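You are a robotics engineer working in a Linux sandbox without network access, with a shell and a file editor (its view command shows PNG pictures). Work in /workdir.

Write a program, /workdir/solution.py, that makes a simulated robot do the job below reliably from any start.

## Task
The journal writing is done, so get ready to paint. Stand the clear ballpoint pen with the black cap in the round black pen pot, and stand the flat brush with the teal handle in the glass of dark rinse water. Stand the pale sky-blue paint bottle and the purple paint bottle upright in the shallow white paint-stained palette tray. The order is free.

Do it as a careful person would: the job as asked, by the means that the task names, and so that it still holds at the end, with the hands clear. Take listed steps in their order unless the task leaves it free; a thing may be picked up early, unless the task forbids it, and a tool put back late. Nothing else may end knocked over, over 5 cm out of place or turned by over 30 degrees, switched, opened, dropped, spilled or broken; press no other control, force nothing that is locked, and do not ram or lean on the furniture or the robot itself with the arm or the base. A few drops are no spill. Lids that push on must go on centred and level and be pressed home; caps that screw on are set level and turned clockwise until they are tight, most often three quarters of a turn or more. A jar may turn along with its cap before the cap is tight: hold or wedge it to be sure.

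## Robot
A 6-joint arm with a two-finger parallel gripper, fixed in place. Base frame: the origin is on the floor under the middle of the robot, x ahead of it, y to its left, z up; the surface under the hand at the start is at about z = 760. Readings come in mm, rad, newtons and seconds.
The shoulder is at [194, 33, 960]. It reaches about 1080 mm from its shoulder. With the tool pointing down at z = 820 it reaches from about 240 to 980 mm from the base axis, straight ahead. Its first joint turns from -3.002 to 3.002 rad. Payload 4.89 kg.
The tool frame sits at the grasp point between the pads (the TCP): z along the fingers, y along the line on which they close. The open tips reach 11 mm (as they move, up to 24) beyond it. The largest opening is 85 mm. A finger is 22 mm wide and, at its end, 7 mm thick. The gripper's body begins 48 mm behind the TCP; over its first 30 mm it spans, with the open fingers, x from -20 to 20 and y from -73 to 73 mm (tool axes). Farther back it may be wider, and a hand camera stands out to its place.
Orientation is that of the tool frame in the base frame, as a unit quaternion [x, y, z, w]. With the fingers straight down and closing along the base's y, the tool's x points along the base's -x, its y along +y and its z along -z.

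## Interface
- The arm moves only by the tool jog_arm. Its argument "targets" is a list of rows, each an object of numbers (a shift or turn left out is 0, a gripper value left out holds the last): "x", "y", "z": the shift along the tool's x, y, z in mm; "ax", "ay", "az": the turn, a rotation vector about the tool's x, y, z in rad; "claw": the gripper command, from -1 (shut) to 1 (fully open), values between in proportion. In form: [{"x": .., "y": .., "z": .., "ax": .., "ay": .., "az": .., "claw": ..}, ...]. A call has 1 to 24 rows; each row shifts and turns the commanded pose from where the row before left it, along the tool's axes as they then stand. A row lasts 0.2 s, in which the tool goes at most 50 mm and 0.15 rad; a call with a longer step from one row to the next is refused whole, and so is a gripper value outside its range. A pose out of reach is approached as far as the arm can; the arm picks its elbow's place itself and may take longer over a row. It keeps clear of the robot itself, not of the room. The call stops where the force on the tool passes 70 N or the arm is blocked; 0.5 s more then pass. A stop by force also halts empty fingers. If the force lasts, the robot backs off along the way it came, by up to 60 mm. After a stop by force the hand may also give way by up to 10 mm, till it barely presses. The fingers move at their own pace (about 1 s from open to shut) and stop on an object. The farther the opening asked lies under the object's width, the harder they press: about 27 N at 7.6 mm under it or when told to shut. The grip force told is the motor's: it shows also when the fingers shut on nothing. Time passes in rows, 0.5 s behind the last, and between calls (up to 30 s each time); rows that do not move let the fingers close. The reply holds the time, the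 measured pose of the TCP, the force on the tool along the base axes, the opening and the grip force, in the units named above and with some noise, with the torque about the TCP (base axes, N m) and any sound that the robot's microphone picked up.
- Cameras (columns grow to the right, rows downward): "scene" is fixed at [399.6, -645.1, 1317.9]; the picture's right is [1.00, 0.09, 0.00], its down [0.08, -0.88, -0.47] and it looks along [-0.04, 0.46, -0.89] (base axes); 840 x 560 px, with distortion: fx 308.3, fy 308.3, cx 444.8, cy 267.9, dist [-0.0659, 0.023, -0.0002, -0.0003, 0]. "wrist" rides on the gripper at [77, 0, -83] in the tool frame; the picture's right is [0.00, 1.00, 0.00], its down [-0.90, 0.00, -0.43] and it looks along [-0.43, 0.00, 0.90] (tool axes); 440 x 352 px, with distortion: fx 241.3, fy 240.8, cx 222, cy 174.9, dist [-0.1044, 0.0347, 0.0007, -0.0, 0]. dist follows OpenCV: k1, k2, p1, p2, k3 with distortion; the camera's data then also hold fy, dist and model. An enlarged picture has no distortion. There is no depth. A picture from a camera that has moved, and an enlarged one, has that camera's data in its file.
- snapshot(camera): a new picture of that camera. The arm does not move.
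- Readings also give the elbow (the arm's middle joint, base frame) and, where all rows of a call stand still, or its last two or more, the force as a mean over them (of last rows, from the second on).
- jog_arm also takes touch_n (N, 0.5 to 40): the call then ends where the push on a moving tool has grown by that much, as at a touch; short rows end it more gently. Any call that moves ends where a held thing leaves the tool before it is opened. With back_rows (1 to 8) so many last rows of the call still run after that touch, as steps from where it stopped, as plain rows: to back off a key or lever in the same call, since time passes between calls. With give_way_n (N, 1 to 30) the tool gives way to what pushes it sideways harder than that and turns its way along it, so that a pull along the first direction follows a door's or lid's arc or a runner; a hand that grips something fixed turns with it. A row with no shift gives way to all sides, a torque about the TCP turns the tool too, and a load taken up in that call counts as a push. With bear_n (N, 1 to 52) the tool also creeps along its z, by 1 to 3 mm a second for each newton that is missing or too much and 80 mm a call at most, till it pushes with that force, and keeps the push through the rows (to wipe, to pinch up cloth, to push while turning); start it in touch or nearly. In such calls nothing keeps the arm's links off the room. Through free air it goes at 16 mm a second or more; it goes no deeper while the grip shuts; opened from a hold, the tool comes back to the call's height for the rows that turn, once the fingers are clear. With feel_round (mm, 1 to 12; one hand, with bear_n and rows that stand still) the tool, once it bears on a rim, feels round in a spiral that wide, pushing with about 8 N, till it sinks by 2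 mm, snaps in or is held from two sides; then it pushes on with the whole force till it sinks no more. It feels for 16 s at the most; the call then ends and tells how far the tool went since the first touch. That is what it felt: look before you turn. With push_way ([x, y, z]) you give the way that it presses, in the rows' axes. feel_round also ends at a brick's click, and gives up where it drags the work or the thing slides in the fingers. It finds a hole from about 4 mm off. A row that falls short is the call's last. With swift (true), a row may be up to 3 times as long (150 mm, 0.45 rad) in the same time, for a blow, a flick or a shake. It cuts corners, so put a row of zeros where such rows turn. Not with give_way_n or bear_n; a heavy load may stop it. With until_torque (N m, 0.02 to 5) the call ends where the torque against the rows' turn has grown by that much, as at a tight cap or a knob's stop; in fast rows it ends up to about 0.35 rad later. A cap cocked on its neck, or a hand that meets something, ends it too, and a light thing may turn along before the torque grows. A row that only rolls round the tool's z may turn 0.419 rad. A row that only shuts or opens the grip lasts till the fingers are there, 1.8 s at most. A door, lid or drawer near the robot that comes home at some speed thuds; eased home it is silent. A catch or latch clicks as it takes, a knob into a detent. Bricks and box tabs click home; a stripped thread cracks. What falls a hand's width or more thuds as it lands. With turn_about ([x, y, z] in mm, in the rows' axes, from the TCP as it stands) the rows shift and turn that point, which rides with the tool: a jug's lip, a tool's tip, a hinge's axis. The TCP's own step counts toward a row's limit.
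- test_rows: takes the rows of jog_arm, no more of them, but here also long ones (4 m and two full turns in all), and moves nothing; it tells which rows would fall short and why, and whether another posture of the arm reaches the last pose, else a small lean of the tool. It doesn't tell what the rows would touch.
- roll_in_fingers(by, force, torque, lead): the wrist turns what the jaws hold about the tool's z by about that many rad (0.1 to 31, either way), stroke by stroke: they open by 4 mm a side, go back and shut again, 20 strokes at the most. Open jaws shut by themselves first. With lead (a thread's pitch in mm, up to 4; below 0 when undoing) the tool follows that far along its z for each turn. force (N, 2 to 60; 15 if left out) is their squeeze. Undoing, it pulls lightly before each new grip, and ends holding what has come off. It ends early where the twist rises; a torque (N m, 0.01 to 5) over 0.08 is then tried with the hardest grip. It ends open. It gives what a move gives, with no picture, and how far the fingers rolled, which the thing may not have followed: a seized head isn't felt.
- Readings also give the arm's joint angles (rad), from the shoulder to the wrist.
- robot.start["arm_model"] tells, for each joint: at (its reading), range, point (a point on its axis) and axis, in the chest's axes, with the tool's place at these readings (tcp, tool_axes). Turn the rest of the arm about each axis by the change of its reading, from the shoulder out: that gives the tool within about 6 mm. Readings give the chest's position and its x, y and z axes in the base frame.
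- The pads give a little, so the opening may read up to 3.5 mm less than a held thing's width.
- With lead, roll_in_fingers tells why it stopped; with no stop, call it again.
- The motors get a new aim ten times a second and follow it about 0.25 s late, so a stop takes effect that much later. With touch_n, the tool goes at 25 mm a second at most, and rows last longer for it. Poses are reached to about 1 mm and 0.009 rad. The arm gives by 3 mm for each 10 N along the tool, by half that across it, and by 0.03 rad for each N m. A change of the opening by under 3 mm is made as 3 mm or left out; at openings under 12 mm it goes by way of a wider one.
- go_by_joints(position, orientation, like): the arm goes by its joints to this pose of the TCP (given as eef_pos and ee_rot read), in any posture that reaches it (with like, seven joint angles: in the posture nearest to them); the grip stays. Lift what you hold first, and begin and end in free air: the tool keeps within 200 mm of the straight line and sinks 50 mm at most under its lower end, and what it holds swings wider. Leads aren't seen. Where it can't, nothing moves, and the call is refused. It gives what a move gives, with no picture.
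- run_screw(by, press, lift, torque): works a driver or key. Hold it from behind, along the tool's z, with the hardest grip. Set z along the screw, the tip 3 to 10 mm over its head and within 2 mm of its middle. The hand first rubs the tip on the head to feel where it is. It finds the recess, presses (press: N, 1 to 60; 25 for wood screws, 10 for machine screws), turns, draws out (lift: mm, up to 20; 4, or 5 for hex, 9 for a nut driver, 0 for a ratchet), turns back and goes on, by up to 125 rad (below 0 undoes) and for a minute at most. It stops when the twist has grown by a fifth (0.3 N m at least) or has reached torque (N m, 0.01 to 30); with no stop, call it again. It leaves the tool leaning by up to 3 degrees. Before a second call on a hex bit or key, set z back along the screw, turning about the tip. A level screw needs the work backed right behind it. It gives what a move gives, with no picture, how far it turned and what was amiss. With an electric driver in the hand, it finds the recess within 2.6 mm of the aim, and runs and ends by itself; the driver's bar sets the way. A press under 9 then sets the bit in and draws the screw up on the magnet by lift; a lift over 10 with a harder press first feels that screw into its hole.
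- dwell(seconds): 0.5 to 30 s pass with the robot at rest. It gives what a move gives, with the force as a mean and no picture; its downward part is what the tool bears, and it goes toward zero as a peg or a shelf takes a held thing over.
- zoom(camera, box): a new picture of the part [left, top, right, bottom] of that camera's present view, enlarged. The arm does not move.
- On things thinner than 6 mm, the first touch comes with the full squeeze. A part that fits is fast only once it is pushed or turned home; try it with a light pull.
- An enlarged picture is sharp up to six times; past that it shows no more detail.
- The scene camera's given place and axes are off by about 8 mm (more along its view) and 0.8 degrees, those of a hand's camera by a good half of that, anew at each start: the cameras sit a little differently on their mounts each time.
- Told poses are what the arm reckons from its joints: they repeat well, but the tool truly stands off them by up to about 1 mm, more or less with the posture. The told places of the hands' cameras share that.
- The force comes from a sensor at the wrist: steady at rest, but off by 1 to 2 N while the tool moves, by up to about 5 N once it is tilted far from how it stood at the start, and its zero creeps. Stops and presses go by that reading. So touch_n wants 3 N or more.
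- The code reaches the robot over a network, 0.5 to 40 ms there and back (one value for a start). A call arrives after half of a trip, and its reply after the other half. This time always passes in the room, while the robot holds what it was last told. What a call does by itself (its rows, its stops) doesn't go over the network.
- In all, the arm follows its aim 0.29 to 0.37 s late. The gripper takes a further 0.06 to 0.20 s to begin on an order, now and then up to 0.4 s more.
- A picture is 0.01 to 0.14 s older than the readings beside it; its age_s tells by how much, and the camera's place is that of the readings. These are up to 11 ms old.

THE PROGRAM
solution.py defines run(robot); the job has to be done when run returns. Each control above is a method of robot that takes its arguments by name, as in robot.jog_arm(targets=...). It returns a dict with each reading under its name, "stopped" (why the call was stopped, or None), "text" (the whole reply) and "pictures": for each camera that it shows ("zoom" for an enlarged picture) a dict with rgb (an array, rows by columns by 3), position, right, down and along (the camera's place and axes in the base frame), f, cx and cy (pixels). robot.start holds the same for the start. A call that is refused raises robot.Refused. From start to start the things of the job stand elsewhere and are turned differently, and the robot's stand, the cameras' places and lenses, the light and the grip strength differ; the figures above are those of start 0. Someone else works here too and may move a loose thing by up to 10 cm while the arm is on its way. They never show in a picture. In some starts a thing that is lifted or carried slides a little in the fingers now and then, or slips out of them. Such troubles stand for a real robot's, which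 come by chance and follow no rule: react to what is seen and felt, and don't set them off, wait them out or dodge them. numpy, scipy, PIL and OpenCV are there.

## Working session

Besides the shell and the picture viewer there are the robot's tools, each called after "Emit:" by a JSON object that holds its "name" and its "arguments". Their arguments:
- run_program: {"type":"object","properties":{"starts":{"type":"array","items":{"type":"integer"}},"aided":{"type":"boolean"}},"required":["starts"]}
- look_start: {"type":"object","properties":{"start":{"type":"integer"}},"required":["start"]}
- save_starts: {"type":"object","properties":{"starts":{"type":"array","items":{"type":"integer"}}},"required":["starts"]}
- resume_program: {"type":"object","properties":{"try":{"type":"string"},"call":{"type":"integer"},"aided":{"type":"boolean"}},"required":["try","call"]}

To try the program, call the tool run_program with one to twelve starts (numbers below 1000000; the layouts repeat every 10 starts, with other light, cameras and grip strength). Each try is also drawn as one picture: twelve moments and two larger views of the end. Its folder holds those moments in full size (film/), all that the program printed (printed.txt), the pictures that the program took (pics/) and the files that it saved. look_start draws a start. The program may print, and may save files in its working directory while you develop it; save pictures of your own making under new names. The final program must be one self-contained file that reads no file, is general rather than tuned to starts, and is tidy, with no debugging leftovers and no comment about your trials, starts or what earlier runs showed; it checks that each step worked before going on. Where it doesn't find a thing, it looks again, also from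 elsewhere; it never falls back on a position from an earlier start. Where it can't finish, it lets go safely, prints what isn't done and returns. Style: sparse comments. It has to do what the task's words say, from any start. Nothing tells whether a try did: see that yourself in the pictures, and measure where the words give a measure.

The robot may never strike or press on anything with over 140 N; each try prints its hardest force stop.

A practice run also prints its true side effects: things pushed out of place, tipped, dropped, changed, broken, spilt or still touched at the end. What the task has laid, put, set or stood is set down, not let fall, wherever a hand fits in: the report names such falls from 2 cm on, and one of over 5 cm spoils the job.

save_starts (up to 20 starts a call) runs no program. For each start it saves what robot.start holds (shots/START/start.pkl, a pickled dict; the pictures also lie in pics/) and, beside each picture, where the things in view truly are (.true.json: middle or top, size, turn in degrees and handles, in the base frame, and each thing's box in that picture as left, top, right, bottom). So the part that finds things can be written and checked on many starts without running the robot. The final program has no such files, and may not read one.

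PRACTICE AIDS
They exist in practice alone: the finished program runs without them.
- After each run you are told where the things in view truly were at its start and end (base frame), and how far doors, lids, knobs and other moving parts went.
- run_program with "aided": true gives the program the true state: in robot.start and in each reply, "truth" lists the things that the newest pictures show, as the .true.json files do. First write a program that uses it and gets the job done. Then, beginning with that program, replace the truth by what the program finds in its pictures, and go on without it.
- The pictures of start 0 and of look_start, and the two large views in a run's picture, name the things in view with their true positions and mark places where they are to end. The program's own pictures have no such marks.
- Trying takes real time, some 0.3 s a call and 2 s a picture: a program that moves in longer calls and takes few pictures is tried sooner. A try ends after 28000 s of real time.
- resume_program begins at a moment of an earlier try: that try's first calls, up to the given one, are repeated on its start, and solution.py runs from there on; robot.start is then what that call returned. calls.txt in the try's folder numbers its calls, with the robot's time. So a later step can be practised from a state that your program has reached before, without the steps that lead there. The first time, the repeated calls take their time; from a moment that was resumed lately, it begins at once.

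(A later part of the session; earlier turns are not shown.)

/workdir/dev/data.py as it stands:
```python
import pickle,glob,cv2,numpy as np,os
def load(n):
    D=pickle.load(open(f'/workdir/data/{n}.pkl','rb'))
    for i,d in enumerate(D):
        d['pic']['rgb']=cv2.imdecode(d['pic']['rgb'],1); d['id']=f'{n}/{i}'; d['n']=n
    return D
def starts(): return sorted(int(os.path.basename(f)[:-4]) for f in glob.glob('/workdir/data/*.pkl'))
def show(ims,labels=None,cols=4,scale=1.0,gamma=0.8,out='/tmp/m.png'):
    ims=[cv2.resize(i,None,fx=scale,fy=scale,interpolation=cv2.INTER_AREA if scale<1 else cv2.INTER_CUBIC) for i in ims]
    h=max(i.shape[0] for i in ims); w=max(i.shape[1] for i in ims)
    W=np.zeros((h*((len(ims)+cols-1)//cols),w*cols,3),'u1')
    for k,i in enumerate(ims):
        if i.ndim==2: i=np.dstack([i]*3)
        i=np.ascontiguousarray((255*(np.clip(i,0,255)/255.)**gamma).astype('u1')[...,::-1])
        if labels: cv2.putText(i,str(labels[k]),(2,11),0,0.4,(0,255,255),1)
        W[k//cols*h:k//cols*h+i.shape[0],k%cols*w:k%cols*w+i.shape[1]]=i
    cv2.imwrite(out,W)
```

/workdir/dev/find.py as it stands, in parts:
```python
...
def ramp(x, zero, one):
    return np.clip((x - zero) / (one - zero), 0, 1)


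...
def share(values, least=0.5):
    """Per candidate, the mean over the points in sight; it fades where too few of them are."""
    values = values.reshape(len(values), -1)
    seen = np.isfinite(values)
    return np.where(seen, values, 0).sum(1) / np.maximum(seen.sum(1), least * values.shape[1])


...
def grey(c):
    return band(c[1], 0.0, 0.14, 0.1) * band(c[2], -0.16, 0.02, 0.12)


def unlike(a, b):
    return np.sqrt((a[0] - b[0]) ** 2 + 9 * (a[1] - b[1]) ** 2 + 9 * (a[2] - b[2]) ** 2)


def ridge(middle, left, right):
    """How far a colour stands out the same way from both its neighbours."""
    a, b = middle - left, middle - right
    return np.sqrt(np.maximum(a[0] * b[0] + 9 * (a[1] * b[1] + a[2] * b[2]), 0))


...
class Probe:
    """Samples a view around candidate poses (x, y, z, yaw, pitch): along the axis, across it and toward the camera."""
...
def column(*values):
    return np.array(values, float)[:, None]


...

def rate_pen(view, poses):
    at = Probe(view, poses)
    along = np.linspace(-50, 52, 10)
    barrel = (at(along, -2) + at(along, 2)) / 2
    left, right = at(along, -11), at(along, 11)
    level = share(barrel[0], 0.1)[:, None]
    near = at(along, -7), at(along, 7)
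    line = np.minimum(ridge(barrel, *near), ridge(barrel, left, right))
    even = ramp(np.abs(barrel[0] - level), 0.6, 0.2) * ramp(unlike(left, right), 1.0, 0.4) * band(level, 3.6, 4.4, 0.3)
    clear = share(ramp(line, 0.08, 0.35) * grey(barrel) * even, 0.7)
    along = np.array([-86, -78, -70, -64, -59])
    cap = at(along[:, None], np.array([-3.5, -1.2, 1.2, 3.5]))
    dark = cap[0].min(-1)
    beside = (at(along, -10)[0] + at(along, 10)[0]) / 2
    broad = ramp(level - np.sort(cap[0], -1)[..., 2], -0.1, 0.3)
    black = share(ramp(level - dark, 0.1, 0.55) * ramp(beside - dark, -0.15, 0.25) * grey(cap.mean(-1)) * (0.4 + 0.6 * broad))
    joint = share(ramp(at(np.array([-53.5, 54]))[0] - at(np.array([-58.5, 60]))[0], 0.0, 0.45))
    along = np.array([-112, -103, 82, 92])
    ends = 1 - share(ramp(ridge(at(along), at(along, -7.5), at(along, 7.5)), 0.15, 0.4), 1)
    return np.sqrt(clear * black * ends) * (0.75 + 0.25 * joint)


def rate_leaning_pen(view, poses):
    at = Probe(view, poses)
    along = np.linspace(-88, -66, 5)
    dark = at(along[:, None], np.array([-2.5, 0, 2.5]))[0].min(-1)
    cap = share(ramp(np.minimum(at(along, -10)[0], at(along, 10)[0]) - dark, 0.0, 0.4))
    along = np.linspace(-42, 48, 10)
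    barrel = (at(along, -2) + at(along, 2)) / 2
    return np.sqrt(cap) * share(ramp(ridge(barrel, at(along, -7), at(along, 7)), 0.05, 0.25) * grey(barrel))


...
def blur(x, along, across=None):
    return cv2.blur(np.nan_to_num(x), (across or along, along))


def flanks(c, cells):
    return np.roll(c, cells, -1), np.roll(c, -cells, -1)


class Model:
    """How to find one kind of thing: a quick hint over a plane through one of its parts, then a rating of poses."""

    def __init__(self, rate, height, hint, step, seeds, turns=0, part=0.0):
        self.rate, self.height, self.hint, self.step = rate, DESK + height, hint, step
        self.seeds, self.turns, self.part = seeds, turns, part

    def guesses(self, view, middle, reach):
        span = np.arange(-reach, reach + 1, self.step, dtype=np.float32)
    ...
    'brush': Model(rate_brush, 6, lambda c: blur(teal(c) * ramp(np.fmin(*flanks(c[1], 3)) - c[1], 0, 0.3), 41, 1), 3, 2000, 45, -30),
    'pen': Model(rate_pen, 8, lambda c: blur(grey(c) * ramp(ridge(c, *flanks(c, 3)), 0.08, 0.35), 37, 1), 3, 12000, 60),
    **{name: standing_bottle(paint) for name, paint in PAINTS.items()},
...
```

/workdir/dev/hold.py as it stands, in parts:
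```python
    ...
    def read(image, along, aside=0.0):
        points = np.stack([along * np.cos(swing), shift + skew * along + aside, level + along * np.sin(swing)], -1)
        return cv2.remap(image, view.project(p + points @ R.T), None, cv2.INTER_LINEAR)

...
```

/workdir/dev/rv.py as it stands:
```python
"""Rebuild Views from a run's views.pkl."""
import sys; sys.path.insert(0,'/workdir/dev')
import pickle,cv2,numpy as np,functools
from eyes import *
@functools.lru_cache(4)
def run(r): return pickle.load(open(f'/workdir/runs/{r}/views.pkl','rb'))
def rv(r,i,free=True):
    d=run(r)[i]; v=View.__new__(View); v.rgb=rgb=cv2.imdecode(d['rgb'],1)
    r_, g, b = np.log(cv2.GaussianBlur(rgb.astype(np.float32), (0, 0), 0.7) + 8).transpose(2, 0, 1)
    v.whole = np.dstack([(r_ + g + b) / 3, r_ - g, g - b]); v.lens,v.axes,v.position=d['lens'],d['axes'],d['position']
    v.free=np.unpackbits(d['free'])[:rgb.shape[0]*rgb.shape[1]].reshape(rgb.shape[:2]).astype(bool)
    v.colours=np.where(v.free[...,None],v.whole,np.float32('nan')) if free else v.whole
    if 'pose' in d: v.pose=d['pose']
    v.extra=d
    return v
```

```bash
cd /workdir/dev; cat job.py hold.py
```

```text
from eyes import *

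HOMES = {'blue': 'tray', 'purple': 'tray', 'brush': 'glass', 'pen': 'pot'}
WORDING = {'blue': 'the sky-blue bottle is not standing in the tray', 'purple': 'the purple bottle is not standing in the tray',
           'brush': 'the brush is not standing in the glass', 'pen': 'the pen is not standing in the pot'}
LEAN = np.radians(31)

Shape = namedtuple('Shape', 'length radius widths lean')
BOTTLE = Shape(99, 19, (29, 39), 0)
SHAPES = {'blue': BOTTLE, 'purple': BOTTLE, 'brush': Shape(200, 10, (5.5, 15), LEAN), 'pen': Shape(165, 6, (5.5, 15), LEAN)}

# A stick's tip from its middle, its grips from its tip, its cup's floor and inner radius, and how stick and cup are rated.
Stick = namedtuple('Stick', 'tip grips floor rest rate_leaning rate_cup')
STICKS = {'brush': Stick(100, (120, 112, 130, 142, 154), DESK + 9, 30, rate_leaning_brush,
                         lambda view, poses: rate_flanks(view, poses, 34, range(30, 46, 3))),
          'pen': Stick(72, (131, 124, 138, 145), DESK + 6, 32, rate_leaning_pen,
                       lambda view, poses: rate_flanks(view, poses, 40, range(3, 40, 5)))}


def make_load(name, end, along, origin):
    length, radius, widths, lean = SHAPES[name]
    balls = [(*(end + s * along), radius) for s in np.arange(radius / 2, length, radius / 2)]
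    return Load(name, end, balls, 0.6 * widths[0], np.arctan2(-along[0], -along[2]) - lean, origin)


class Job:
    def __init__(self, robot):
        self.arm = Arm(robot)
        self.eyes = Eyes(robot, self.arm)
        self.undone = list(HOMES)

    def grasps(self, name, pose):
        """Ways to take a thing: stops (above, near, there), tool axes, costs and the opening."""
        if name in PAINTS and upright(pose):
            yaw, tilt = grid(circle(72), np.radians([0, 10, 20, 30, 40]))
            R = tool_axes(yaw, tilt)
            return pose[:3] - 28.5 * UP - column(95, 62, 0) * R[:, None, :, 2], R, np.abs(tilt - 0.2), 52
        u = heading(pose[3])
        if name in PAINTS:
            # Only a slanting grip lets the hand stand the bottle up; one from above serves to lay it better.
            slanting = grid([11], [0], np.radians([0, -6, 6, -12, 12]), np.radians([-45, -52]))
            above = grid((3, -6, 13), (0, np.pi), np.radians([0, -12, 12]), np.radians([0, -18, 18]))
            grip, side, turn, tilt = np.c_[slanting, above]
            R = tool_axes(pose[3] + side + turn, tilt)
            there = pose[:3] + grip[:, None] * u - 12 * R[..., 2]
            there[:, 2] = pose[2] + 8.5
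            cost = np.abs(grip - 3) / 30 + 3 * np.abs(turn) + np.abs(tilt) + 4 * (tilt > -0.7)
            return there[:, None] + column(110, 55, 0) * UP, R, cost, 58
        stick = STICKS[name]
        grip, turn, tilt = grid(stick.grips, np.radians([0, -4, 4, -8, 8, -13, 13]), np.radians([0, -10, 10, 20]))
        R = tool_axes(pose[3] + np.pi + turn, tilt)
        there = pose[:3] + (stick.tip - grip)[:, None] * u - 20 * R[..., 2]
        there[:, 2] = pose[2] - 5 + TIP_REACH * np.cos(tilt) + 11 * np.abs(np.sin(tilt))
        cost = np.abs(grip - stick.grips[0]) / 40 + 3 * np.abs(turn) + 8 * np.abs(tilt)
        return there[:, None] + column(95, 32, 0) * UP, R, cost, 30

    def close_in(self, name):
        """Brings the open fingers just short of the thing, checking that it is still there; returns the grasp point."""
        arm, eyes = self.arm, self.eyes
        for _ in range(4):
            pose, _ = eyes.locate(name)
            stops, R, cost, opening = self.grasps(name, pose)
            i = arm.go_best(stops, R, cost, eyes.posts(without=name), opening, want=7)
            seen = eyes.follow_up(name, 0.5)
            if seen is None:
                continue
            eyes.known[name] = seen
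            stops, R = (v[i] for v in self.grasps(name, seen)[:2])
            a0, a1 = angles_of(arm.R), angles_of(R)
            arm.follow(line(arm.p, a0, stops[0], a0 + wrap(a1 - a0)), width=opening)
            if arm.shift(stops[1], 5, touch_n=5) and eyes.follow_up(name, 0.42) is not None:
                return stops[2]
            arm.shift(stops[0])
        raise Trouble(f'the hand could not get at the {name}')

    def pick(self, name):
        arm = self.arm
        there = self.close_in(name)
        pose, back, opening = self.eyes.known[name], unit(arm.p - there), arm.width
        if upright(pose):
            reached = arm.shift(there, 5, touch_n=5)
            end, along = pose[:3] - 88.5 * UP, UP
        else:
            if arm.shift(there + 14 * UP, 4, touch_n=4):
                arm.shift(there - 12 * UP, 1.5, touch_n=4)
            arm.shift(arm.p + (5 if name in PAINTS else 0.7) * UP)
            reached = arm.p[2] < there[2] + 35
            along, to_end = (heading(pose[3]), 44) if name in PAINTS else (-heading(pose[3]), STICKS[name].tip)
            end = pose[:3] + (arm.p[2] - there[2]) * UP - to_end * along
        if reached:
            arm.stay(0)
        least, most = SHAPES[name].widths
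        if not (reached and least < arm.width < most):
            arm.stay(opening)
            arm.shift(arm.p + 70 * back)
            raise Trouble(f'the fingers missed the {name}')
        arm.load = make_load(name, (end - arm.p) @ arm.R * [1, 0, 1], unit(along @ arm.R * [1, 0, 1]), (arm.p, arm.R))
        arm.shift(arm.p + 60 * UP, 15)

    def release(self, opening):
        arm = self.arm
        arm.load = None
        arm.stay(opening)
        arm.shift(arm.p - 65 * arm.R[:, 2], 20)

    def stand_bottle(self, name, tray, sure):
        arm, eyes, load = self.arm, self.eyes, self.arm.load
        posts = eyes.posts()
        yaw, along, across = grid(circle(36), (-38, 38, -60, 60, 0), (0, -20, 20))
        R = tool_axes(yaw, load.tilt)
        foot = tray[:3] + along[:, None] * heading(tray[3]) + across[:, None] * heading(tray[3] + TURN / 4) - 13 * UP
        there = foot - R @ load.end
        free = clearance(foot[:, None] + 25 * UP, 17.5, [post for post in posts if post[3] > DESK + 25])
        cost = np.abs(np.abs(along) - 38) / 25 + np.abs(across) / 25 + np.maximum(35 - free, 0) / 4
        stops = np.stack([there + 115 * UP, there + 60 * UP, there, there - 65 * R[..., 2]], 1)
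        i = arm.go_best(stops, R, cost, posts, 55, want=25)
        arm.shift(there[i] + 28 * UP, 5, touch_n=5)
        if sure or eyes.rate_again('tray', rate_tray) > 0.55:
            touched = not arm.shift(there[i] - 20 * UP, 2.5, touch_n=4)
            if touched and arm.p[2] - there[i, 2] < (30 if sure else 11):
                eyes.known[name] = np.r_[foot[i] + 88.5 * UP, 0, TURN / 4]
                self.release(55)
                return True
        arm.shift(stops[i, 0])
        return False

    def lay_in_tray(self, name):
        """Lays a bottle held from above in the tray, turned so that a slanting grip can take it."""
        arm, eyes = self.arm, self.eyes
        tray, taken, posts, (p, R) = eyes.known['tray'], eyes.known[name], eyes.posts(), arm.load.origin
        along, yaw = grid(range(-50, 51, 25), tray[3] + np.arange(12) * TURN / 12)
        places = np.c_[tray[:3] + along[:, None] * heading(tray[3]) + 3 * UP, yaw, 0 * yaw]
        cost = np.maximum(8 - clearance(places[:, None, :3] + column(-32, 0, 38) * axis_of(places)[:, None], 17.5, posts), 0)
        for i, place in enumerate(places):
            stops, axes, price, opening = self.grasps(name, place)
            cost[i] -= (arm.merits(stops, axes, posts, opening, 15) - price).max()
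        turns = Rot.from_rotvec((yaw - taken[3])[:, None] * UP).as_matrix()
        there = places[:, :3] + turns @ np.r_[(p - taken[:3])[:2], 8.5]
        i = arm.go_best(there[:, None] + column(110, 0) * UP, turns @ R, cost, posts, 55)
        arm.shift(there[i] - 15 * UP, 4, touch_n=4)
        eyes.known[name] = places[i]
        self.release(55)

    def aim_stick(self, name, cup):
        """Brings the stick's tip over the cup, anew if it has swung in the fingers; returns the hand's way in."""
        arm, eyes = self.arm, self.eyes
        yaw, depth = circle(36), cup[2] - STICKS[name].floor
        for _ in range(4):
            load = arm.load
            R = tool_axes(yaw, load.tilt)
            over = cup[:3] - R @ load.end
            there = over - depth * UP - np.array([heading(a) for a in yaw]) * depth * np.tan(LEAN) / 2
            stops = np.stack([over + 30 * UP, over, there, there - 65 * R[..., 2]], 1)
            i = arm.go_best(stops, R, 0, eyes.posts(), 30)
            end, along = find_hold(eyes.shoot(), name, np.linalg.norm(load.end - 20 * UP))
            if np.linalg.norm(end - load.end) < 13:
                return over[i], there[i]
            print(f'the {name} has shifted in the fingers')
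            arm.load = make_load(name, end, along, load.origin)
        raise Trouble(f'the {name} does not stay put in the fingers')

    def stand_stick(self, name, cup, sure):
        arm, eyes, stick = self.arm, self.eyes, STICKS[name]
        over, there = self.aim_stick(name, cup)
        inside = arm.shift(over - 10 * UP, 5, touch_n=4) and arm.shift(there + 22 * UP, 5, touch_n=4)
        if inside and (sure or eyes.rate_again(HOMES[name], stick.rate_cup) > 0.8):
            if not arm.shift(there - 18 * UP, 1.5, touch_n=3) or sure:
                arm.shift(arm.p + 1.5 * UP)
                pose = np.r_[arm.p + arm.R @ arm.load.end, angles_of(arm.R)[0] + np.pi, LEAN - TURN / 4]
                pose[:3] -= stick.tip * axis_of(pose)
                eyes.leaning[name] = pose
                eyes.known.pop(name)
                self.release(32)
                return True
        arm.shift(over)
        arm.shift(over + 30 * UP)
        return False

    def stand(self, name):
        """Stands the load in its home. A home that was in doubt but is found unmoved is taken as sure."""
        doubted = None
        for _ in range(4):
            home, _ = self.eyes.locate(HOMES[name])
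            sure = doubted is not None and apart(doubted, home) < 6
            if (self.stand_stick if name in STICKS else self.stand_bottle)(name, home, sure):
                return
            doubted = home
        raise Trouble(f'the {name} would not go into the {HOMES[name]}')

    def set_anew(self, name):
        """Lifts a stick that has fallen into its cup, and sets it down there."""
        arm, pose = self.arm, self.eyes.leaning.pop(name)
        top = pose[:3] + (STICKS[name].tip + 22 - SHAPES[name].length) * axis_of(pose) + 12 * UP
        stops = np.stack([top + column(75, 0) * UP] * 2)
        arm.go_best(stops, tool_axes(pose[3] + np.array([0, np.pi])), 0, self.eyes.posts(), 50)
        self.eyes.leaning[name] = pose
        arm.stay(50)
        if arm.shift(top, 5, touch_n=4):
            arm.stay(0)
            arm.shift(top + 30 * UP, 10)
            arm.shift(top - 8 * UP, 1.5, touch_n=3)
        self.release(50)

    def put_back(self):
        """Sets the load down again where it was taken up."""
        arm = self.arm
        p, R = arm.load.origin
        try:
            arm.go_best((p + column(np.linalg.norm(arm.load.end) + 10, 0) * UP)[None], R[None], 0, self.eyes.posts(), arm.width)
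        except Dropped:
            return
        except Trouble:
            p = np.r_[arm.p[:2], DESK]
        arm.shift(p - 15 * UP, 4, touch_n=4)
        self.release(arm.width + 20)

    def leans_in_cup(self, name):
        """Whether two views, one of them from the side, agree on the stick standing on the cup's floor."""
        eyes, stick = self.eyes, STICKS[name]
        cup, view = eyes.locate(HOMES[name])
        x, y, side = grid(range(-40, 41, 4), range(-40, 41, 4), circle(90))
        rim = np.c_[np.cos(side), np.sin(side), 0 * side]
        tip = np.c_[x, y, np.full(len(x), stick.floor - cup[2])]
        fits = (np.hypot(x, y) < stick.rest + 8) & (np.sum(tip * rim, 1) < -20)
        u = unit(tip - stick.rest * rim)[fits]
        poses = np.c_[cup[:3] + tip[fits] - stick.tip * u, np.arctan2(u[:, 1], u[:, 0]), np.arcsin(u[:, 2])]
        scores = [stick.rate_leaning(view, poses)]
        if scores[0].max() > 0.3 or name in eyes.leaning:
            likely = poses[scores[0].argmax()] if scores[0].max() > 0.5 else eyes.leaning.get(name, poses[scores[0].argmax()])
            for turn in sorted((-TURN / 4, TURN / 4), key=lambda t: abs(wrap(likely[3] + t - angles_of(self.arm.R)[0]))):
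                scores.append(stick.rate_leaning(eyes.look_at(cup, likely[3] + turn, 0.45), poses))
                agreed = np.sort(scores, 0)[-2]
                if agreed.max() > 0.45:
                    eyes.leaning[name] = poses[agreed.argmax()]
                    return True
        if eyes.leaning.pop(name, None) is not None:
            eyes.known[name] = np.r_[cup[:2], DESK, 0, 0]
        return False

    def is_home(self, name):
        if name in STICKS:
            return self.leans_in_cup(name)
        tray, _ = self.eyes.locate('tray')
        pose, _ = self.eyes.locate(name)
        along, across = (abs((pose - tray)[:3] @ heading(tray[3] + turn)) for turn in (0, TURN / 4))
        return upright(pose) and along < 96 and across < 46

    def bring_home(self, name):
        """Looks whether the thing is where it belongs and takes it there if not; returns (done, had to be moved)."""
        arm, moved, fallen = self.arm, False, False
        for attempts_left in range(5, -1, -1):
            try:
                home = self.is_home(name)
                if home and not fallen or not attempts_left:
                    return home, moved
                moved, fallen = True, False
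                if home and name in STICKS:
                    self.set_anew(name)
                    continue
                self.pick(name)
                if name in PAINTS and abs(arm.load.tilt) > 1:
                    self.lay_in_tray(name)
                else:
                    self.stand(name)
            except Dropped as trouble:
                print(f'{trouble}; looking for it')
                fallen = True
                self.eyes.known[name] = np.r_[arm.p[:2], DESK, 0, 0]
            except Trouble as trouble:
                print(trouble)
                if arm.load:
                    self.put_back()
        return False, moved

    def work(self):
        self.eyes.begin()
        for name in ('pot', 'glass'):
            try:
                self.eyes.locate(name)
            except Trouble as trouble:
                print(trouble)
        for _ in range(3):
            results = {name: self.bring_home(name) for name in HOMES}
            self.undone = [name for name, (done, _) in results.items() if not done]
            if not any(moved for _, moved in results.values()):
                break

    def finish(self):
        arm = self.arm
        if arm.load:
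            self.put_back()
        arm.shift(np.r_[arm.p[:2], max(arm.p[2], arm.height_over(self.eyes.posts(), arm.R) + 30)])


def run(robot):
    job = Job(robot)
    for stage in (job.work, job.finish):
        try:
            stage()
        except Trouble as trouble:
            print(trouble)
    for name in job.undone:
        print(f'Not done: {WORDING[name]}.')
    if not job.undone:
        print('Done: the pen, the brush and both bottles are in their places.')
from find import *

# Radius against the distance from the tip, for each pair of edges that a stick shows.
OUTLINES = {'brush': [((0, 19, 30, 41, 51, 61, 77, 90, 125), (9.2, 8.7, 8.1, 6.6, 4.7, 4.6, 5.1, 5.0, 4.2))],
            'pen': [((0, 8, 16), (0.5, 2.3, 4.25)), ((0, 8, 14), (0.5, 2.3, 1.5))]}


def rate_holds(view, edges, name, holds):
    """Ways for a stick to lie between the pads: swing, tool z at the pads, length to the tip, shift, skew and roll."""
    p, R = view.pose
    swing, level, grip, shift, skew, roll = holds.T
    camera, slope = R.T @ (view.position - p), np.tan(np.radians(np.linspace(-30, 10.5, 56)))[:, None]
    ahead = (camera[0] - (camera[2] - level) * slope) / np.maximum(np.cos(swing) - np.sin(swing) * slope, 1e-3)
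    from_tip = grip - ahead

    def read(image, along, aside=0.0):
        points = np.stack([along * np.cos(swing), shift + skew * along + aside, level + along * np.sin(swing)], -1)
        return cv2.remap(image, view.project(p + points @ R.T), None, cv2.INTER_LINEAR)

    radii = [np.interp(from_tip, *outline) for outline in OUTLINES[name]]
    fit = np.mean([read(edges, ahead, s * (r - np.maximum(r - 5, 0) * roll ** 2)) for r in radii for s in (-1, 1)], 0) - 0.5
    if name == 'brush':
        c, end = (np.moveaxis(read(view.whole, along), -1, 0) for along in (ahead, grip - column(188, 192, 196, 204, 208, 212)))
        fit += np.select([from_tip > 61, from_tip < 19], [teal(c), orange(c)], (1 - teal(c)) * (1 - orange(c)) / 2) - 0.5
        fit += 0.02 * (teal(end)[:3].sum(0) - teal(end)[3:].sum(0))
    return np.where(from_tip > 0, fit, 0).mean(0)


def find_hold(view, name, grip):
    """How a stick lies in the fingers, told from its width and its ends: its tip and its way back, in tool axes."""
    slope = cv2.blur(cv2.Sobel(view.whole, -1, 1, 0, ksize=1), (1, 9))
    strength = unlike(np.moveaxis(slope, -1, 0), np.zeros(3))
    edges, found = (strength / (strength + 0.08)).astype(np.float32), []
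    for swing in np.radians(range(-20, 101, 10)):
        hold, spread = np.array([swing, 20, grip, 0, 0, 0.3]), np.array([0.07, 2, 7, 1.2, 0.012, 0.3])
        for draw in np.random.default_rng(0).normal(size=(7, 250, 6)):
            holds = hold + draw * spread
            scores = rate_holds(view, edges, name, holds) - np.sum(((holds[:, 1:3] - [20, grip]) / [60, 140]) ** 2, 1)
            elite = np.argsort(-scores)[:25]
            hold, spread = holds[elite].mean(0), 0.3 * spread + 0.8 * holds[elite].std(0)
        found.append((scores[elite].mean(), *hold[:3]))
    _, swing, level, grip = max(found)
    way = np.array([np.cos(swing), 0, np.sin(swing)])
    return level * UP + grip * way, -way
```

```bash
cd /workdir/dev; cat arm.py; cat ev3.py pen_fit.py; cat build.py
```

```text
from kin import *
import itertools
from collections import namedtuple

DESK = 760.0
FULL_OPEN = 85.0
TIP_REACH = 24.0


class Trouble(Exception):
    pass


class Dropped(Trouble):
    pass


# What the hand holds: its lower end and its outline in tool axes, the hand's tilt that stands it, and where it came from.
Load = namedtuple('Load', 'name end balls least_width tilt origin')


def grid(*axes):
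    return np.array(list(itertools.product(*axes)), float).T


def hand_balls(width):
    """The hand as balls: rows of x, y, z and radius in tool axes, the bulky ones last."""
    h = width / 2
    tips = [(x, s * (h + 5), z, 6.5) for x in (-5, 5) for s in (-1, 1) for z in (17, 2)]
    links = [(x, s * y, z, r) for s in (-1, 1) for x, y, z, r in (
        (6, h + 12, -18, 11), (-6, h + 12, -18, 11), (0, 0.6 * h + 30, -45, 17),
        (0, 0.25 * h + 47, -75, 18), (0, 16, -72, 23))]
    rest = [(0, 0, -125, 42), (0, 0, -180, 42), (82, 0, -100, 24), (-44, 0, -100, 24)]
    return np.array(tips + links + rest, float)


def clearance(points, radii, posts):
    """Least gap between balls (..., n, 3) and upright posts given as (x, y, radius, top)."""
    gap = np.full(points.shape[:-1], 1e3)
    for x, y, radius, top in posts:
        side, over = np.hypot(points[..., 0] - x, points[..., 1] - y) - radius, points[..., 2] - top
        gap = np.minimum(gap, np.hypot(np.maximum(side, 0), np.maximum(over, 0)) + np.minimum(np.maximum(side, over), 0))
    return (gap - radii).min(-1)


def placed(balls, p, R):
    return p[..., None, :] + np.einsum('...ij,kj->...ki', R, balls[:, :3])


def angles_of(R):
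    """Yaw, tilt and roll of tool_axes."""
    yaw, pitch, roll = Rot.from_matrix(R @ tool_axes(0.0).T).as_euler('ZYX')
    return np.array([yaw, -pitch, -roll])


def row_between(p0, R0, p1, R1):
    step = np.r_[R0.T @ (p1 - p0), Rot.from_matrix(R0.T @ R1).as_rotvec()]
    return dict(zip(('x', 'y', 'z', 'ax', 'ay', 'az'), step.tolist()))


def line(p0, a0, p1, a1, step=45.0):
    turn = np.linalg.norm(a1 - a0) + 0.3 * min(abs(a1[0] - a0[0]), abs(a1[2] - a0[2]))
    n = int(np.ceil(max(np.linalg.norm(p1 - p0) / step, turn / min(0.14, step / 200), 1)))
    s = np.arange(1, n + 1)[:, None] / n
    return list(zip(p0 + s * (p1 - p0), tool_axes(*(a0 + s * (a1 - a0)).T)))


class Arm:
    def __init__(self, robot):
        self.robot = robot
        self.chain = Chain(robot.start)
        self.reply = robot.start
        self.p, self.R = self.measured()
        self.load = None

    def measured(self):
        return np.array(self.reply['eef_pos'], float), Rot.from_quat(self.reply['ee_rot']).as_matrix()

    @property
    def width(self):
        return self.reply['width']

    def follow(self, poses, width=None, **options):
        """Runs through the poses, one per row; returns whether it got through them all."""
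        for first in range(0, len(poses), 24):
            rows = []
            for p, R in poses[first:first + 24]:
                rows.append(row_between(self.p, self.R, p, R))
                if width is not None:
                    rows[-1]['claw'] = float(np.clip(2 * width / FULL_OPEN - 1, -1, 1))
                self.p, self.R = p, R
            try:
                self.reply = self.robot.jog_arm(targets=rows, **options)
            except self.robot.Refused as refusal:
                self.p, self.R = self.measured()
                raise Trouble(f'a move was refused: {refusal}')
            p, R = self.measured()
            off = np.linalg.norm(p - self.p) > 15 or Rot.from_matrix(R.T @ self.R).magnitude() > 0.06
            stopped = off or self.reply['stopped']
            if stopped:
                self.p, self.R = p, R
            if self.load and self.width < self.load.least_width:
                name, self.load = self.load.name, None
                raise Dropped(f'the {name} slipped out of the fingers')
            if stopped:
                return False
        return True

    def shift(self, to, step=25.0, **options):
        a = angles_of(self.R)
        return self.follow(line(self.p, a, np.asarray(to, float), a, step), **options)

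    def stay(self, width=None):
        self.follow([(self.p, self.R)], width=width)
        self.p = self.measured()[0]

    def allows(self, poses):
        """Whether the arm can run through the poses in its posture without meeting the robot's body."""
        p, R = map(np.array, zip((self.p, self.R), *poses))
        q, room, _ = self.chain.solve(p, R)
        if room[1:].min() < min(room[0], 0) - 0.02 or np.abs(np.diff(q, axis=0)).max() > 0.6:
            return False
        if np.abs(q[:, 0]).max() < 1.5 and q[:, 1].min() > 0:
            return True
        picks = np.unique(np.linspace(0, len(poses), 25).round().astype(int))
        rows = [row_between(p[i], R[i], p[j], R[j]) for i, j in zip(picks, picks[1:])]
        try:
            return 'would fall short' not in self.robot.test_rows(targets=rows)
        except self.robot.Refused:
            return False

    def easy_reach(self, p):
        out = (p[:3] - self.chain.base) * [1, 1, 0]
        return p[:3] + unit(out) * (np.clip(np.linalg.norm(out), 450, 700) - np.linalg.norm(out))

    def height_over(self, posts, *axes):
        """The height of the TCP at which the hand passes over everything, and so does its load even if it swings."""
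        balls = hand_balls(self.width)
        hangs = [(balls[:, 3] - balls[:, :3] @ R[2]).max() for R in axes]
        if self.load:
            hangs.append(np.linalg.norm(self.load.end) + 12)
        return max([DESK + 105] + [post[3] for post in posts]) + 15 + max(hangs)

    def keeps_clear(self, poses, posts):
        balls = np.array([*hand_balls(self.width), *(self.load.balls if self.load else ())])
        gaps = clearance(placed(balls, *map(np.array, zip((self.p, self.R), *poses))), balls[:, 3], posts)
        return gaps.min() > min(gaps[0], gaps[-1], 5) - 1

    def route(self, stops, R, posts):
        """Poses that lead over the posts to the first stop, turning whichever way the wrist allows."""
        p, step = stops[0], 30 if self.load else 45
        a0, a1 = angles_of(self.R), angles_of(R)
        turn = wrap(a1[0] - a0[0])
        onward = [pose for A, B in zip(stops, stops[1:]) for pose in line(A, a1, B, a1)]
        nearby = np.linalg.norm(p - self.p) < 15 and np.abs(wrap(a1 - a0)).max() < 0.1
        height = 0 if nearby else self.height_over(posts, self.R, R, tool_axes(0.0))
        tops = np.array([(*v[:2], max(v[2], height)) for v in (self.p, p)])
        outward = unit((tops - self.chain.base) * [1, 1, 0])
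        frontward = np.cross(outward, UP) * np.tanh(3 * outward[:, 1:2])
        inward = unit([self.easy_reach(top) - top for top in tops])
        # Near the robot's mast and at full stretch the hand can rise and sink only aslant.
        for slant, via in itertools.product((0, 100 * frontward, 70 * inward), ((), (0.25, 0.5, 0.75))):
            top0, top1 = tops + slant
            for way in (turn, turn - np.sign(turn) * 2 * np.pi):
                a1[0] = a0[0] + way
                middle = [(self.easy_reach(top0 + s * (top1 - top0)), np.array([a0[0] + s * way, 0, 0])) for s in via]
                corners = [(self.p, a0), (top0, a0), *middle, (top1, a1), (p, a1)]
                poses = [pose for A, B in zip(corners, corners[1:]) if np.abs(np.r_[A[0] - B[0], A[1] - B[1]]).max() > 1e-3
                         for pose in line(*A, *B, step)] or [(p, R)]
                if self.keeps_clear(poses, posts) and self.allows(poses + onward):
                    return poses
        return None

    def merits(self, stops, R, posts, width, want):
        """Rates candidate moves, stops (n, m, 3) at axes R (n, 3, 3); those that can't be made get -inf."""
        axes = np.broadcast_to(R[:, None], stops.shape + (3,))
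        q, room, wrist = self.chain.solve(stops, axes)
        balls = hand_balls(width)
        centres = np.concatenate([placed(balls, stops, axes), wrist], -2)
        radii = np.r_[balls[:, 3], [65] * 3]
        gap = np.minimum(clearance(centres, radii, posts), (centres[..., -7:, 2] - radii[-7:]).min(-1) - DESK - 30).min(1)
        room = np.where(np.ptp(q[..., 5], axis=1) > 2, -1, room.min(1))
        strain = 0.1 * np.abs(q[:, 0] - self.chain.solve(self.p, self.R)[0]).max(-1)
        strain += 12 * np.maximum(np.abs(q[..., 0]).max(1) - 1.8, 0) + 3 * np.maximum(-q[..., 1].min(1) - 0.25, 0)
        merit = 3 * np.minimum(gap / want, 1) + 6 * np.minimum(room, 0.3) - strain
        return np.where((room > 0.02) & (gap > -6), merit, -np.inf)

    def go_best(self, stops, R, cost, posts, width, want=15.0):
        """Goes to the start of the best of the candidate moves; returns its index."""
        merit = self.merits(stops, R, posts, width, want) - cost
        for i in np.argsort(-merit)[:min(np.isfinite(merit).sum(), 25)]:
            poses = self.route(stops[i], R[i], posts)
            if poses:
                if not self.follow(poses, width=None if self.load else FULL_OPEN):
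                    raise Trouble('the arm was stopped on its way')
                return i
        raise Trouble('there is no way for the arm')
"""ev3.py names [kinds]: detectors on the scatter runs."""
import sys,glob,os,time; sys.path.insert(0,'/workdir/dev')
from rv import *
from data import show
import multiprocessing as mp
cv2.setNumThreads(1)
RUNS=[os.path.basename(os.path.dirname(f)) for f in sorted(glob.glob('/workdir/runs/02[69]_start*/views.pkl')+glob.glob('/workdir/runs/*/scatter'))]
def visible(v,name,t):
    ext={'pen':(-90,72),'brush':(-98,98),'tray':(-100,100)}.get(name,(-44,52) if name in PAINTS and t[4]<1 else (-1,1))
    return np.isfinite(v.sample((t[:3]+np.linspace(*ext,9)[:,None]*heading(t[3]))[None])[0]).mean()
def one(a):
    r,name,kinds=a; out=[]
    for i,d in enumerate(run(r)):
        kind=d['note'][0]; t=d['truth'].get(name)
        if kind not in kinds or d['load']: continue
        v=rv(r,i); vis=0 if t is None else visible(v,name,t)
        reach=v.position[2]-DESK; mid=v.position+.5*reach*v.axes[2]
        t0=time.time(); near=vis>.85 and reach<380 and np.linalg.norm(v.project(t[None,:3])[0]-[244,140])<130
        F=sorted([f for m in models_of(name) for f in m.search(v,*((t[:3]+[15,-20,0],170,2) if near else (mid,reach,3)))],key=lambda f:-f[0])
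        hit=None; fp=(0,None)
        for s,p in F:
            if t is not None and apart(p,t)<28 and (name not in('pen','brush') and not(name in PAINTS and t[4]<1) or abs(wrap(p[3]-t[3]))<.5) and upright(p)==upright(t):
                if hit is None: u=heading(t[3]); hit=(s,np.array([(p-t)[:3]@u,(p-t)[:3]@np.cross(UP,u),np.degrees(wrap(p[3]-t[3]))]),p)
            elif s>fp[0]: fp=(s,p)
        out.append(dict(r=r,i=i,vis=vis,near=near,hit=hit,fp=fp,t=t,dt=time.time()-t0))
    return out
def crop(r,i,p,L=125):
    v=rv(r,i); A,B=np.meshgrid(np.arange(-L,L,.65),np.arange(-32,32,.65)); u=heading(p[3])
    return cv2.remap(v.rgb,v.project(p[:3]+A[...,None]*u+B[...,None]*np.cross(UP,u)),None,cv2.INTER_CUBIC)
if __name__=='__main__':
    kinds=sys.argv[2].split(',') if len(sys.argv)>2 else ['look','far']; ims=[];L=[]
    for name in sys.argv[1].split(','):
        with mp.Pool(2) as P: R=sum(P.map(one,[(r,name,kinds) for r in RUNS]),[])
        pickle.dump(R,open(f'/tmp/ev3_{name}.pkl','wb')); sc=lambda r:r['hit'][0] if r['hit'] else 0
        print('==',name,len(R),'views',np.mean([r['dt'] for r in R]).round(2),'s')
        for lab,S in (('near',[r for r in R if r['near']]),('far',[r for r in R if r['vis']>.85 and not r['near']])):
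            H=np.abs([r['hit'][1] for r in S if r['hit']])
            if len(H): print(' ',lab,len(S),'scores',np.percentile([sc(r) for r in S],[0,2,5,10,20,50]).round(2),'err',np.percentile(H,[50,95,100],0).T.round(1).tolist())
        print('  false',np.percentile([r['fp'][0] for r in R],[50,90,97,99,100]).round(2))
        seen=set(); n=int(os.environ.get('N',16))
        for r in sorted([r for r in R if r['near']],key=sc):
            k=(r['r'],tuple(r['t'][:2].round(-1)))
            if k not in seen and len(seen)<n: seen.add(k); ims.append(crop(r['r'],r['i'],r['t'])); L.append(f"T {r['r'][-3:]}/{r['i']} {sc(r):.2f} z{r['t'][2]:.0f}")
        for r in sorted(R,key=lambda r:-r['fp'][0])[:n//2]:
            if r['fp'][1] is not None: ims.append(crop(r['r'],r['i'],r['fp'][1])); L.append(f"F {r['r'][-3:]}/{r['i']} {r['fp'][0]:.2f}")
    show(ims,L,4,1,0.75)
import sys; sys.path.insert(0,'/workdir/dev')
from ev3 import *
np.set_printoptions(precision=2,suppress=True,linewidth=220)
R=[r for r in pickle.load(open('/tmp/ev3_pen.pkl','rb')) if r['near']]
AL=np.arange(-106,90,2.); AC=np.arange(-10,10.1,1.)
def patch(v,P): return Probe(v,P)(AL[:,None],AC)
def parts(c):
    s=np.clip(AC/16+.5,0,1); L,Rr=c[...,1:3].mean(-1,keepdims=True),c[...,-3:-1].mean(-1,keepdims=True); return L*(1-s)+Rr*s
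al=np.zeros((len(AL),len(AC))); col=np.zeros((3,)+al.shape); col[0]=4.0; col[1]=.1
for a0,a1,w,a,b in ((-90,-58,4,1,3.3),(-56,58,3.5,.4,4.5),(-56,58,1,.8,4.0),(59,66,2,1,3.4)):
    m=(AL[:,None]>=a0)&(AL[:,None]<=a1)&(np.abs(AC)<=w); al[m]=a; col[0][m]=b
A=np.stack([1-al]*3); B=al*col; W=np.array([1,3,3])[:,None,None,None]
V=[rv(r['r'],r['i']) for r in R]; poses=[np.r_[r['t'][:4],0] for r in R]
for it in range(3):
    X=[]
    for k,v in enumerate(V):
        p=poses[k]; u=heading(p[3]); s=1/(1+it)
        a,b,c=grid(np.arange(-3,3.1,1.5)*s,np.arange(-3,3.1,.75)*s,np.arange(-.03,.031,.01)*s)
        P=p+np.c_[a[:,None]*u+b[:,None]*np.cross(UP,u),c,0*c]; o=patch(v,P); bg=parts(o)
        e=np.nanmean(np.minimum((W*(o-A[:,None]*bg-B[:,None]))**2,.3),(0,2,3)); j=e.argmin(); poses[k]=P[j]; X.append((o[:,j],bg[:,j]))
    O,G=np.array(X).transpose(1,0,2,3,4); ok=np.isfinite(O+G).all((1,2,3)); O,G=O[ok],G[ok]
    A=((O-O.mean(0))*(G-G.mean(0))).mean(0)/G.var(0); B=O.mean(0)-A*G.mean(0)
pickle.dump([(r['r'],r['i'],p) for r,p in zip(R,poses)],open('/tmp/pen_poses.pkl','wb'))
print(len(O))
for nm,(a0,a1) in dict(capend=(-90,-84),cap=(-80,-60),clip=(-54,-46),barrel=(-40,54),cone=(60,64)).items():
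    m=(AL>=a0)&(AL<=a1); o,g=[(z[:,:,m].mean(2)+z[:,:,m].mean(2)[...,::-1])[...,10:17]/2 for z in (O,G)]
    a=((o-o.mean(0))*(g-g.mean(0))).mean(0)/g.var(0); b=o.mean(0)-a*g.mean(0)
    print(nm)
    for ch in range(3): print('  alpha',1-a[ch],'colour',b[ch]/(1-a[ch]),'res',(o-a*g-b).std(0)[ch][[0,3]])
print('along',AL[5:12],1-A[0,5:12,10]); print('along',AL[-18:-6],(O-G)[:,0,-18:-6,10].mean(0),(O-G)[:,2,-18:-6,10].mean(0))
m=(AL>=-40)&(AL<=54); o=O[:,:,m].mean(2); g=G[:,:,m].mean(2)
for k in np.argsort(g[:,0,10])[::7]: print(g[k,:,10],'tube',o[k,:,10],'sleeve',(o[k,:,7]+o[k,:,13])/2,'cap',np.sort(O[k,0,13:23,7:14].ravel())[[17,35,52]])
"""build.py [dev] : writes /workdir/solution.py from the modules."""
import re,sys
head='''"""Stands the pen in the pen pot, the brush in the rinse glass, and the sky-blue and purple bottles in the tray.

Lengths are in mm and angles in rad. A thing's pose is (x, y, z, yaw, pitch) in the base frame.
"""
import itertools
from collections import namedtuple

import cv2
import numpy as np
from scipy.optimize import least_squares
from scipy.spatial.transform import Rotation as Rot
'''
parts=[]
for m in ('kin','arm','view','calib','find','hold','eyes','job'):
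    s=open(f'/workdir/dev/{m}.py').read()
    s='\n'.join(l for l in s.split('\n') if not re.match(r'(import|from) ',l))
    if len(sys.argv)<2: s=s.replace("        self.rgb = rgb\n","")
    parts.append(s.strip('\n'))
text=head+'\n'+'\n\n\n'.join(parts)+'\n'
if len(sys.argv)>1:
    text+='''

_run=run
def run(robot):
    import sys; sys.path.insert(0,'/workdir/dev')
    import harness
    harness.go(globals(),_run,robot,%r)
'''%(sys.argv[2:],)
open('/workdir/solution.py','w').write(text)
print(len(text.split('\n')),'lines')
```

```bash
cd /workdir/dev; cp find.py find_v2.py; python - <<'E'
s=open('find.py').read()
a=s.index('def rate_pen(view, poses):'); b=s.index('def rate_leaning_pen')
new='''def veil(ground, opacity, brightness):
    """The change of colour that a grey, partly opaque thing brings to its ground."""
    return opacity * np.stack([brightness - ground[0], 0.75 * (0.05 - ground[1]), 0.85 * (-0.07 - ground[2])])


def likeness(seen, wanted, slack):
    return 1 - inner(seen - wanted, seen - wanted) / (inner(seen, seen) + inner(wanted, wanted) + slack)


def rate_pen(view, poses):
    at = Probe(view, poses)
    across = np.array([-6, -4, -2, 0, 2, 4, 6])

    def strip(along, opacity, brightness):
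        c = at(along, np.r_[-9.5, across, 9.5])
        ground = c[..., :1] + (c[..., -1:] - c[..., :1]) * ramp(across, -4, 4)
        seen, wanted = c[..., 1:-1] - ground, veil(ground, np.r_[opacity[:0:-1], opacity], np.r_[brightness[:0:-1], brightness])
        miss, size = inner(seen - wanted, seen - wanted).mean(-1), (inner(seen, seen) + inner(wanted, wanted)).mean(-1)
        return 1 - miss / (size + 0.01)

    barrel = share(np.maximum(strip(column(*range(-40, 54, 10)), (0.85, 0.62, 0.36, 0.11), (4.24, 4.42, 4.52, 4.5)), 0), 0.7)
    cap = share(np.maximum(strip(column(-86, -79, -72, -66, -60), (0.95, 0.95, 0.8, 0.3), (3.4, 3.35, 3.35, 3.35)), 0))
    cone = share(np.maximum(strip(column(60, 64), (1, 0.6, 0.15, 0), (3.65, 3.65, 3.65, 3.65)), 0))
    along = np.array([-112, -103, 82, 92])
    ends = 1 - share(ramp(ridge(at(along), at(along, -7.5), at(along, 7.5)), 0.15, 0.4), 1)
    return barrel * np.sqrt(cap * ends) * (0.75 + 0.25 * cone)


'''
s=s[:a]+new+s[b:]
s=s.replace('''def unlike(a, b):
    return np.sqrt((a[0] - b[0]) ** 2 + 9 * (a[1] - b[1]) ** 2 + 9 * (a[2] - b[2]) ** 2)
''','''def inner(a, b):
    return a[0] * b[0] + 9 * (a[1] * b[1] + a[2] * b[2])


def unlike(a, b):
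    return np.sqrt(inner(a - b, a - b))
''').replace('''    a, b = middle - left, middle - right
    return np.sqrt(np.maximum(a[0] * b[0] + 9 * (a[1] * b[1] + a[2] * b[2]), 0))''','''    return np.sqrt(np.maximum(inner(middle - left, middle - right), 0))''')
s=s.replace("lambda c: blur(grey(c) * ramp(ridge(c, *flanks(c, 3)), 0.08, 0.35), 37, 1), 3, 12000, 60)","pen_hint, 3, 12000, 60)")
s=s.replace('''class Model:''','''def pen_hint(c):
    ground = sum(flanks(c, 3)) / 2
    return blur(likeness(c - ground, veil(ground, 0.8, 4.3), 0.01), 33, 1) * ramp(blur(ridge(c, *flanks(c, 3)), 51, 1), 0, 0.15)


class Model:''')
open('find.py','w').write(s)
E
grep -n "inner" find.py | head -30
export OMP_NUM_THREADS=1 OPENBLAS_NUM_THREADS=1; time N=24 python ev3.py pen
```

```text
49:def inner(a, b):
54:    return np.sqrt(inner(a - b, a - b))
59:    return np.sqrt(np.maximum(inner(middle - left, middle - right), 0))
141:    return 1 - inner(seen - wanted, seen - wanted) / (inner(seen, seen) + inner(wanted, wanted) + slack)
152:        miss, size = inner(seen - wanted, seen - wanted).mean(-1), (inner(seen, seen) + inner(wanted, wanted)).mean(-1)
182:    """Colours on a level circle and just beside it, as the camera sees it: inner, on, outer."""
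200:    inner, rim, outer = rim_line(view, poses, 39, 4.5)
201:    line = ramp(unlike(rim, outer), 0.08, 0.5) * (0.4 + 0.6 * ramp(ridge(rim, inner, outer), 0.05, 0.3))
214:    inner, rim, outer = rim_line(view, poses, 37.5, 3.5)
225:        inner, outer = (at(-column(*depths), s * (edge + np.array(offsets))).mean(-1) for offsets in ((-3, -5, -7, -9), (4, 6, 8)))
226:        sides.append(share(ramp(unlike(inner, outer), 0.1, 0.4) * ramp(inner[0], 4.4, 4.1)))
235:        for inner, outer in ((at(s * 113, ends), at(s * 121, ends)), (at(sides, s * 63), at(sides, s * 71))):
236:            edges.append(share(ramp(unlike(inner, outer), 0.12, 0.6) * grey(inner), 0.3))
== pen 278 views 1.15 s
  near 96 scores [0.   0.   0.43 0.59 0.64 0.8 ] err [[2.8, 7.8, 23.0], [0.6, 2.3, 6.6], [0.6, 3.6, 16.7]]
  far 59 scores [0.   0.08 0.55 0.6  0.66 0.75] err [[2.9, 7.6, 11.3], [0.9, 5.3, 9.4], [0.8, 4.2, 6.4]]
  false [0.57 0.64 0.69 0.75 0.84]
real	3m13.882s
user	4m56.988s
sys	0m21.277s
```

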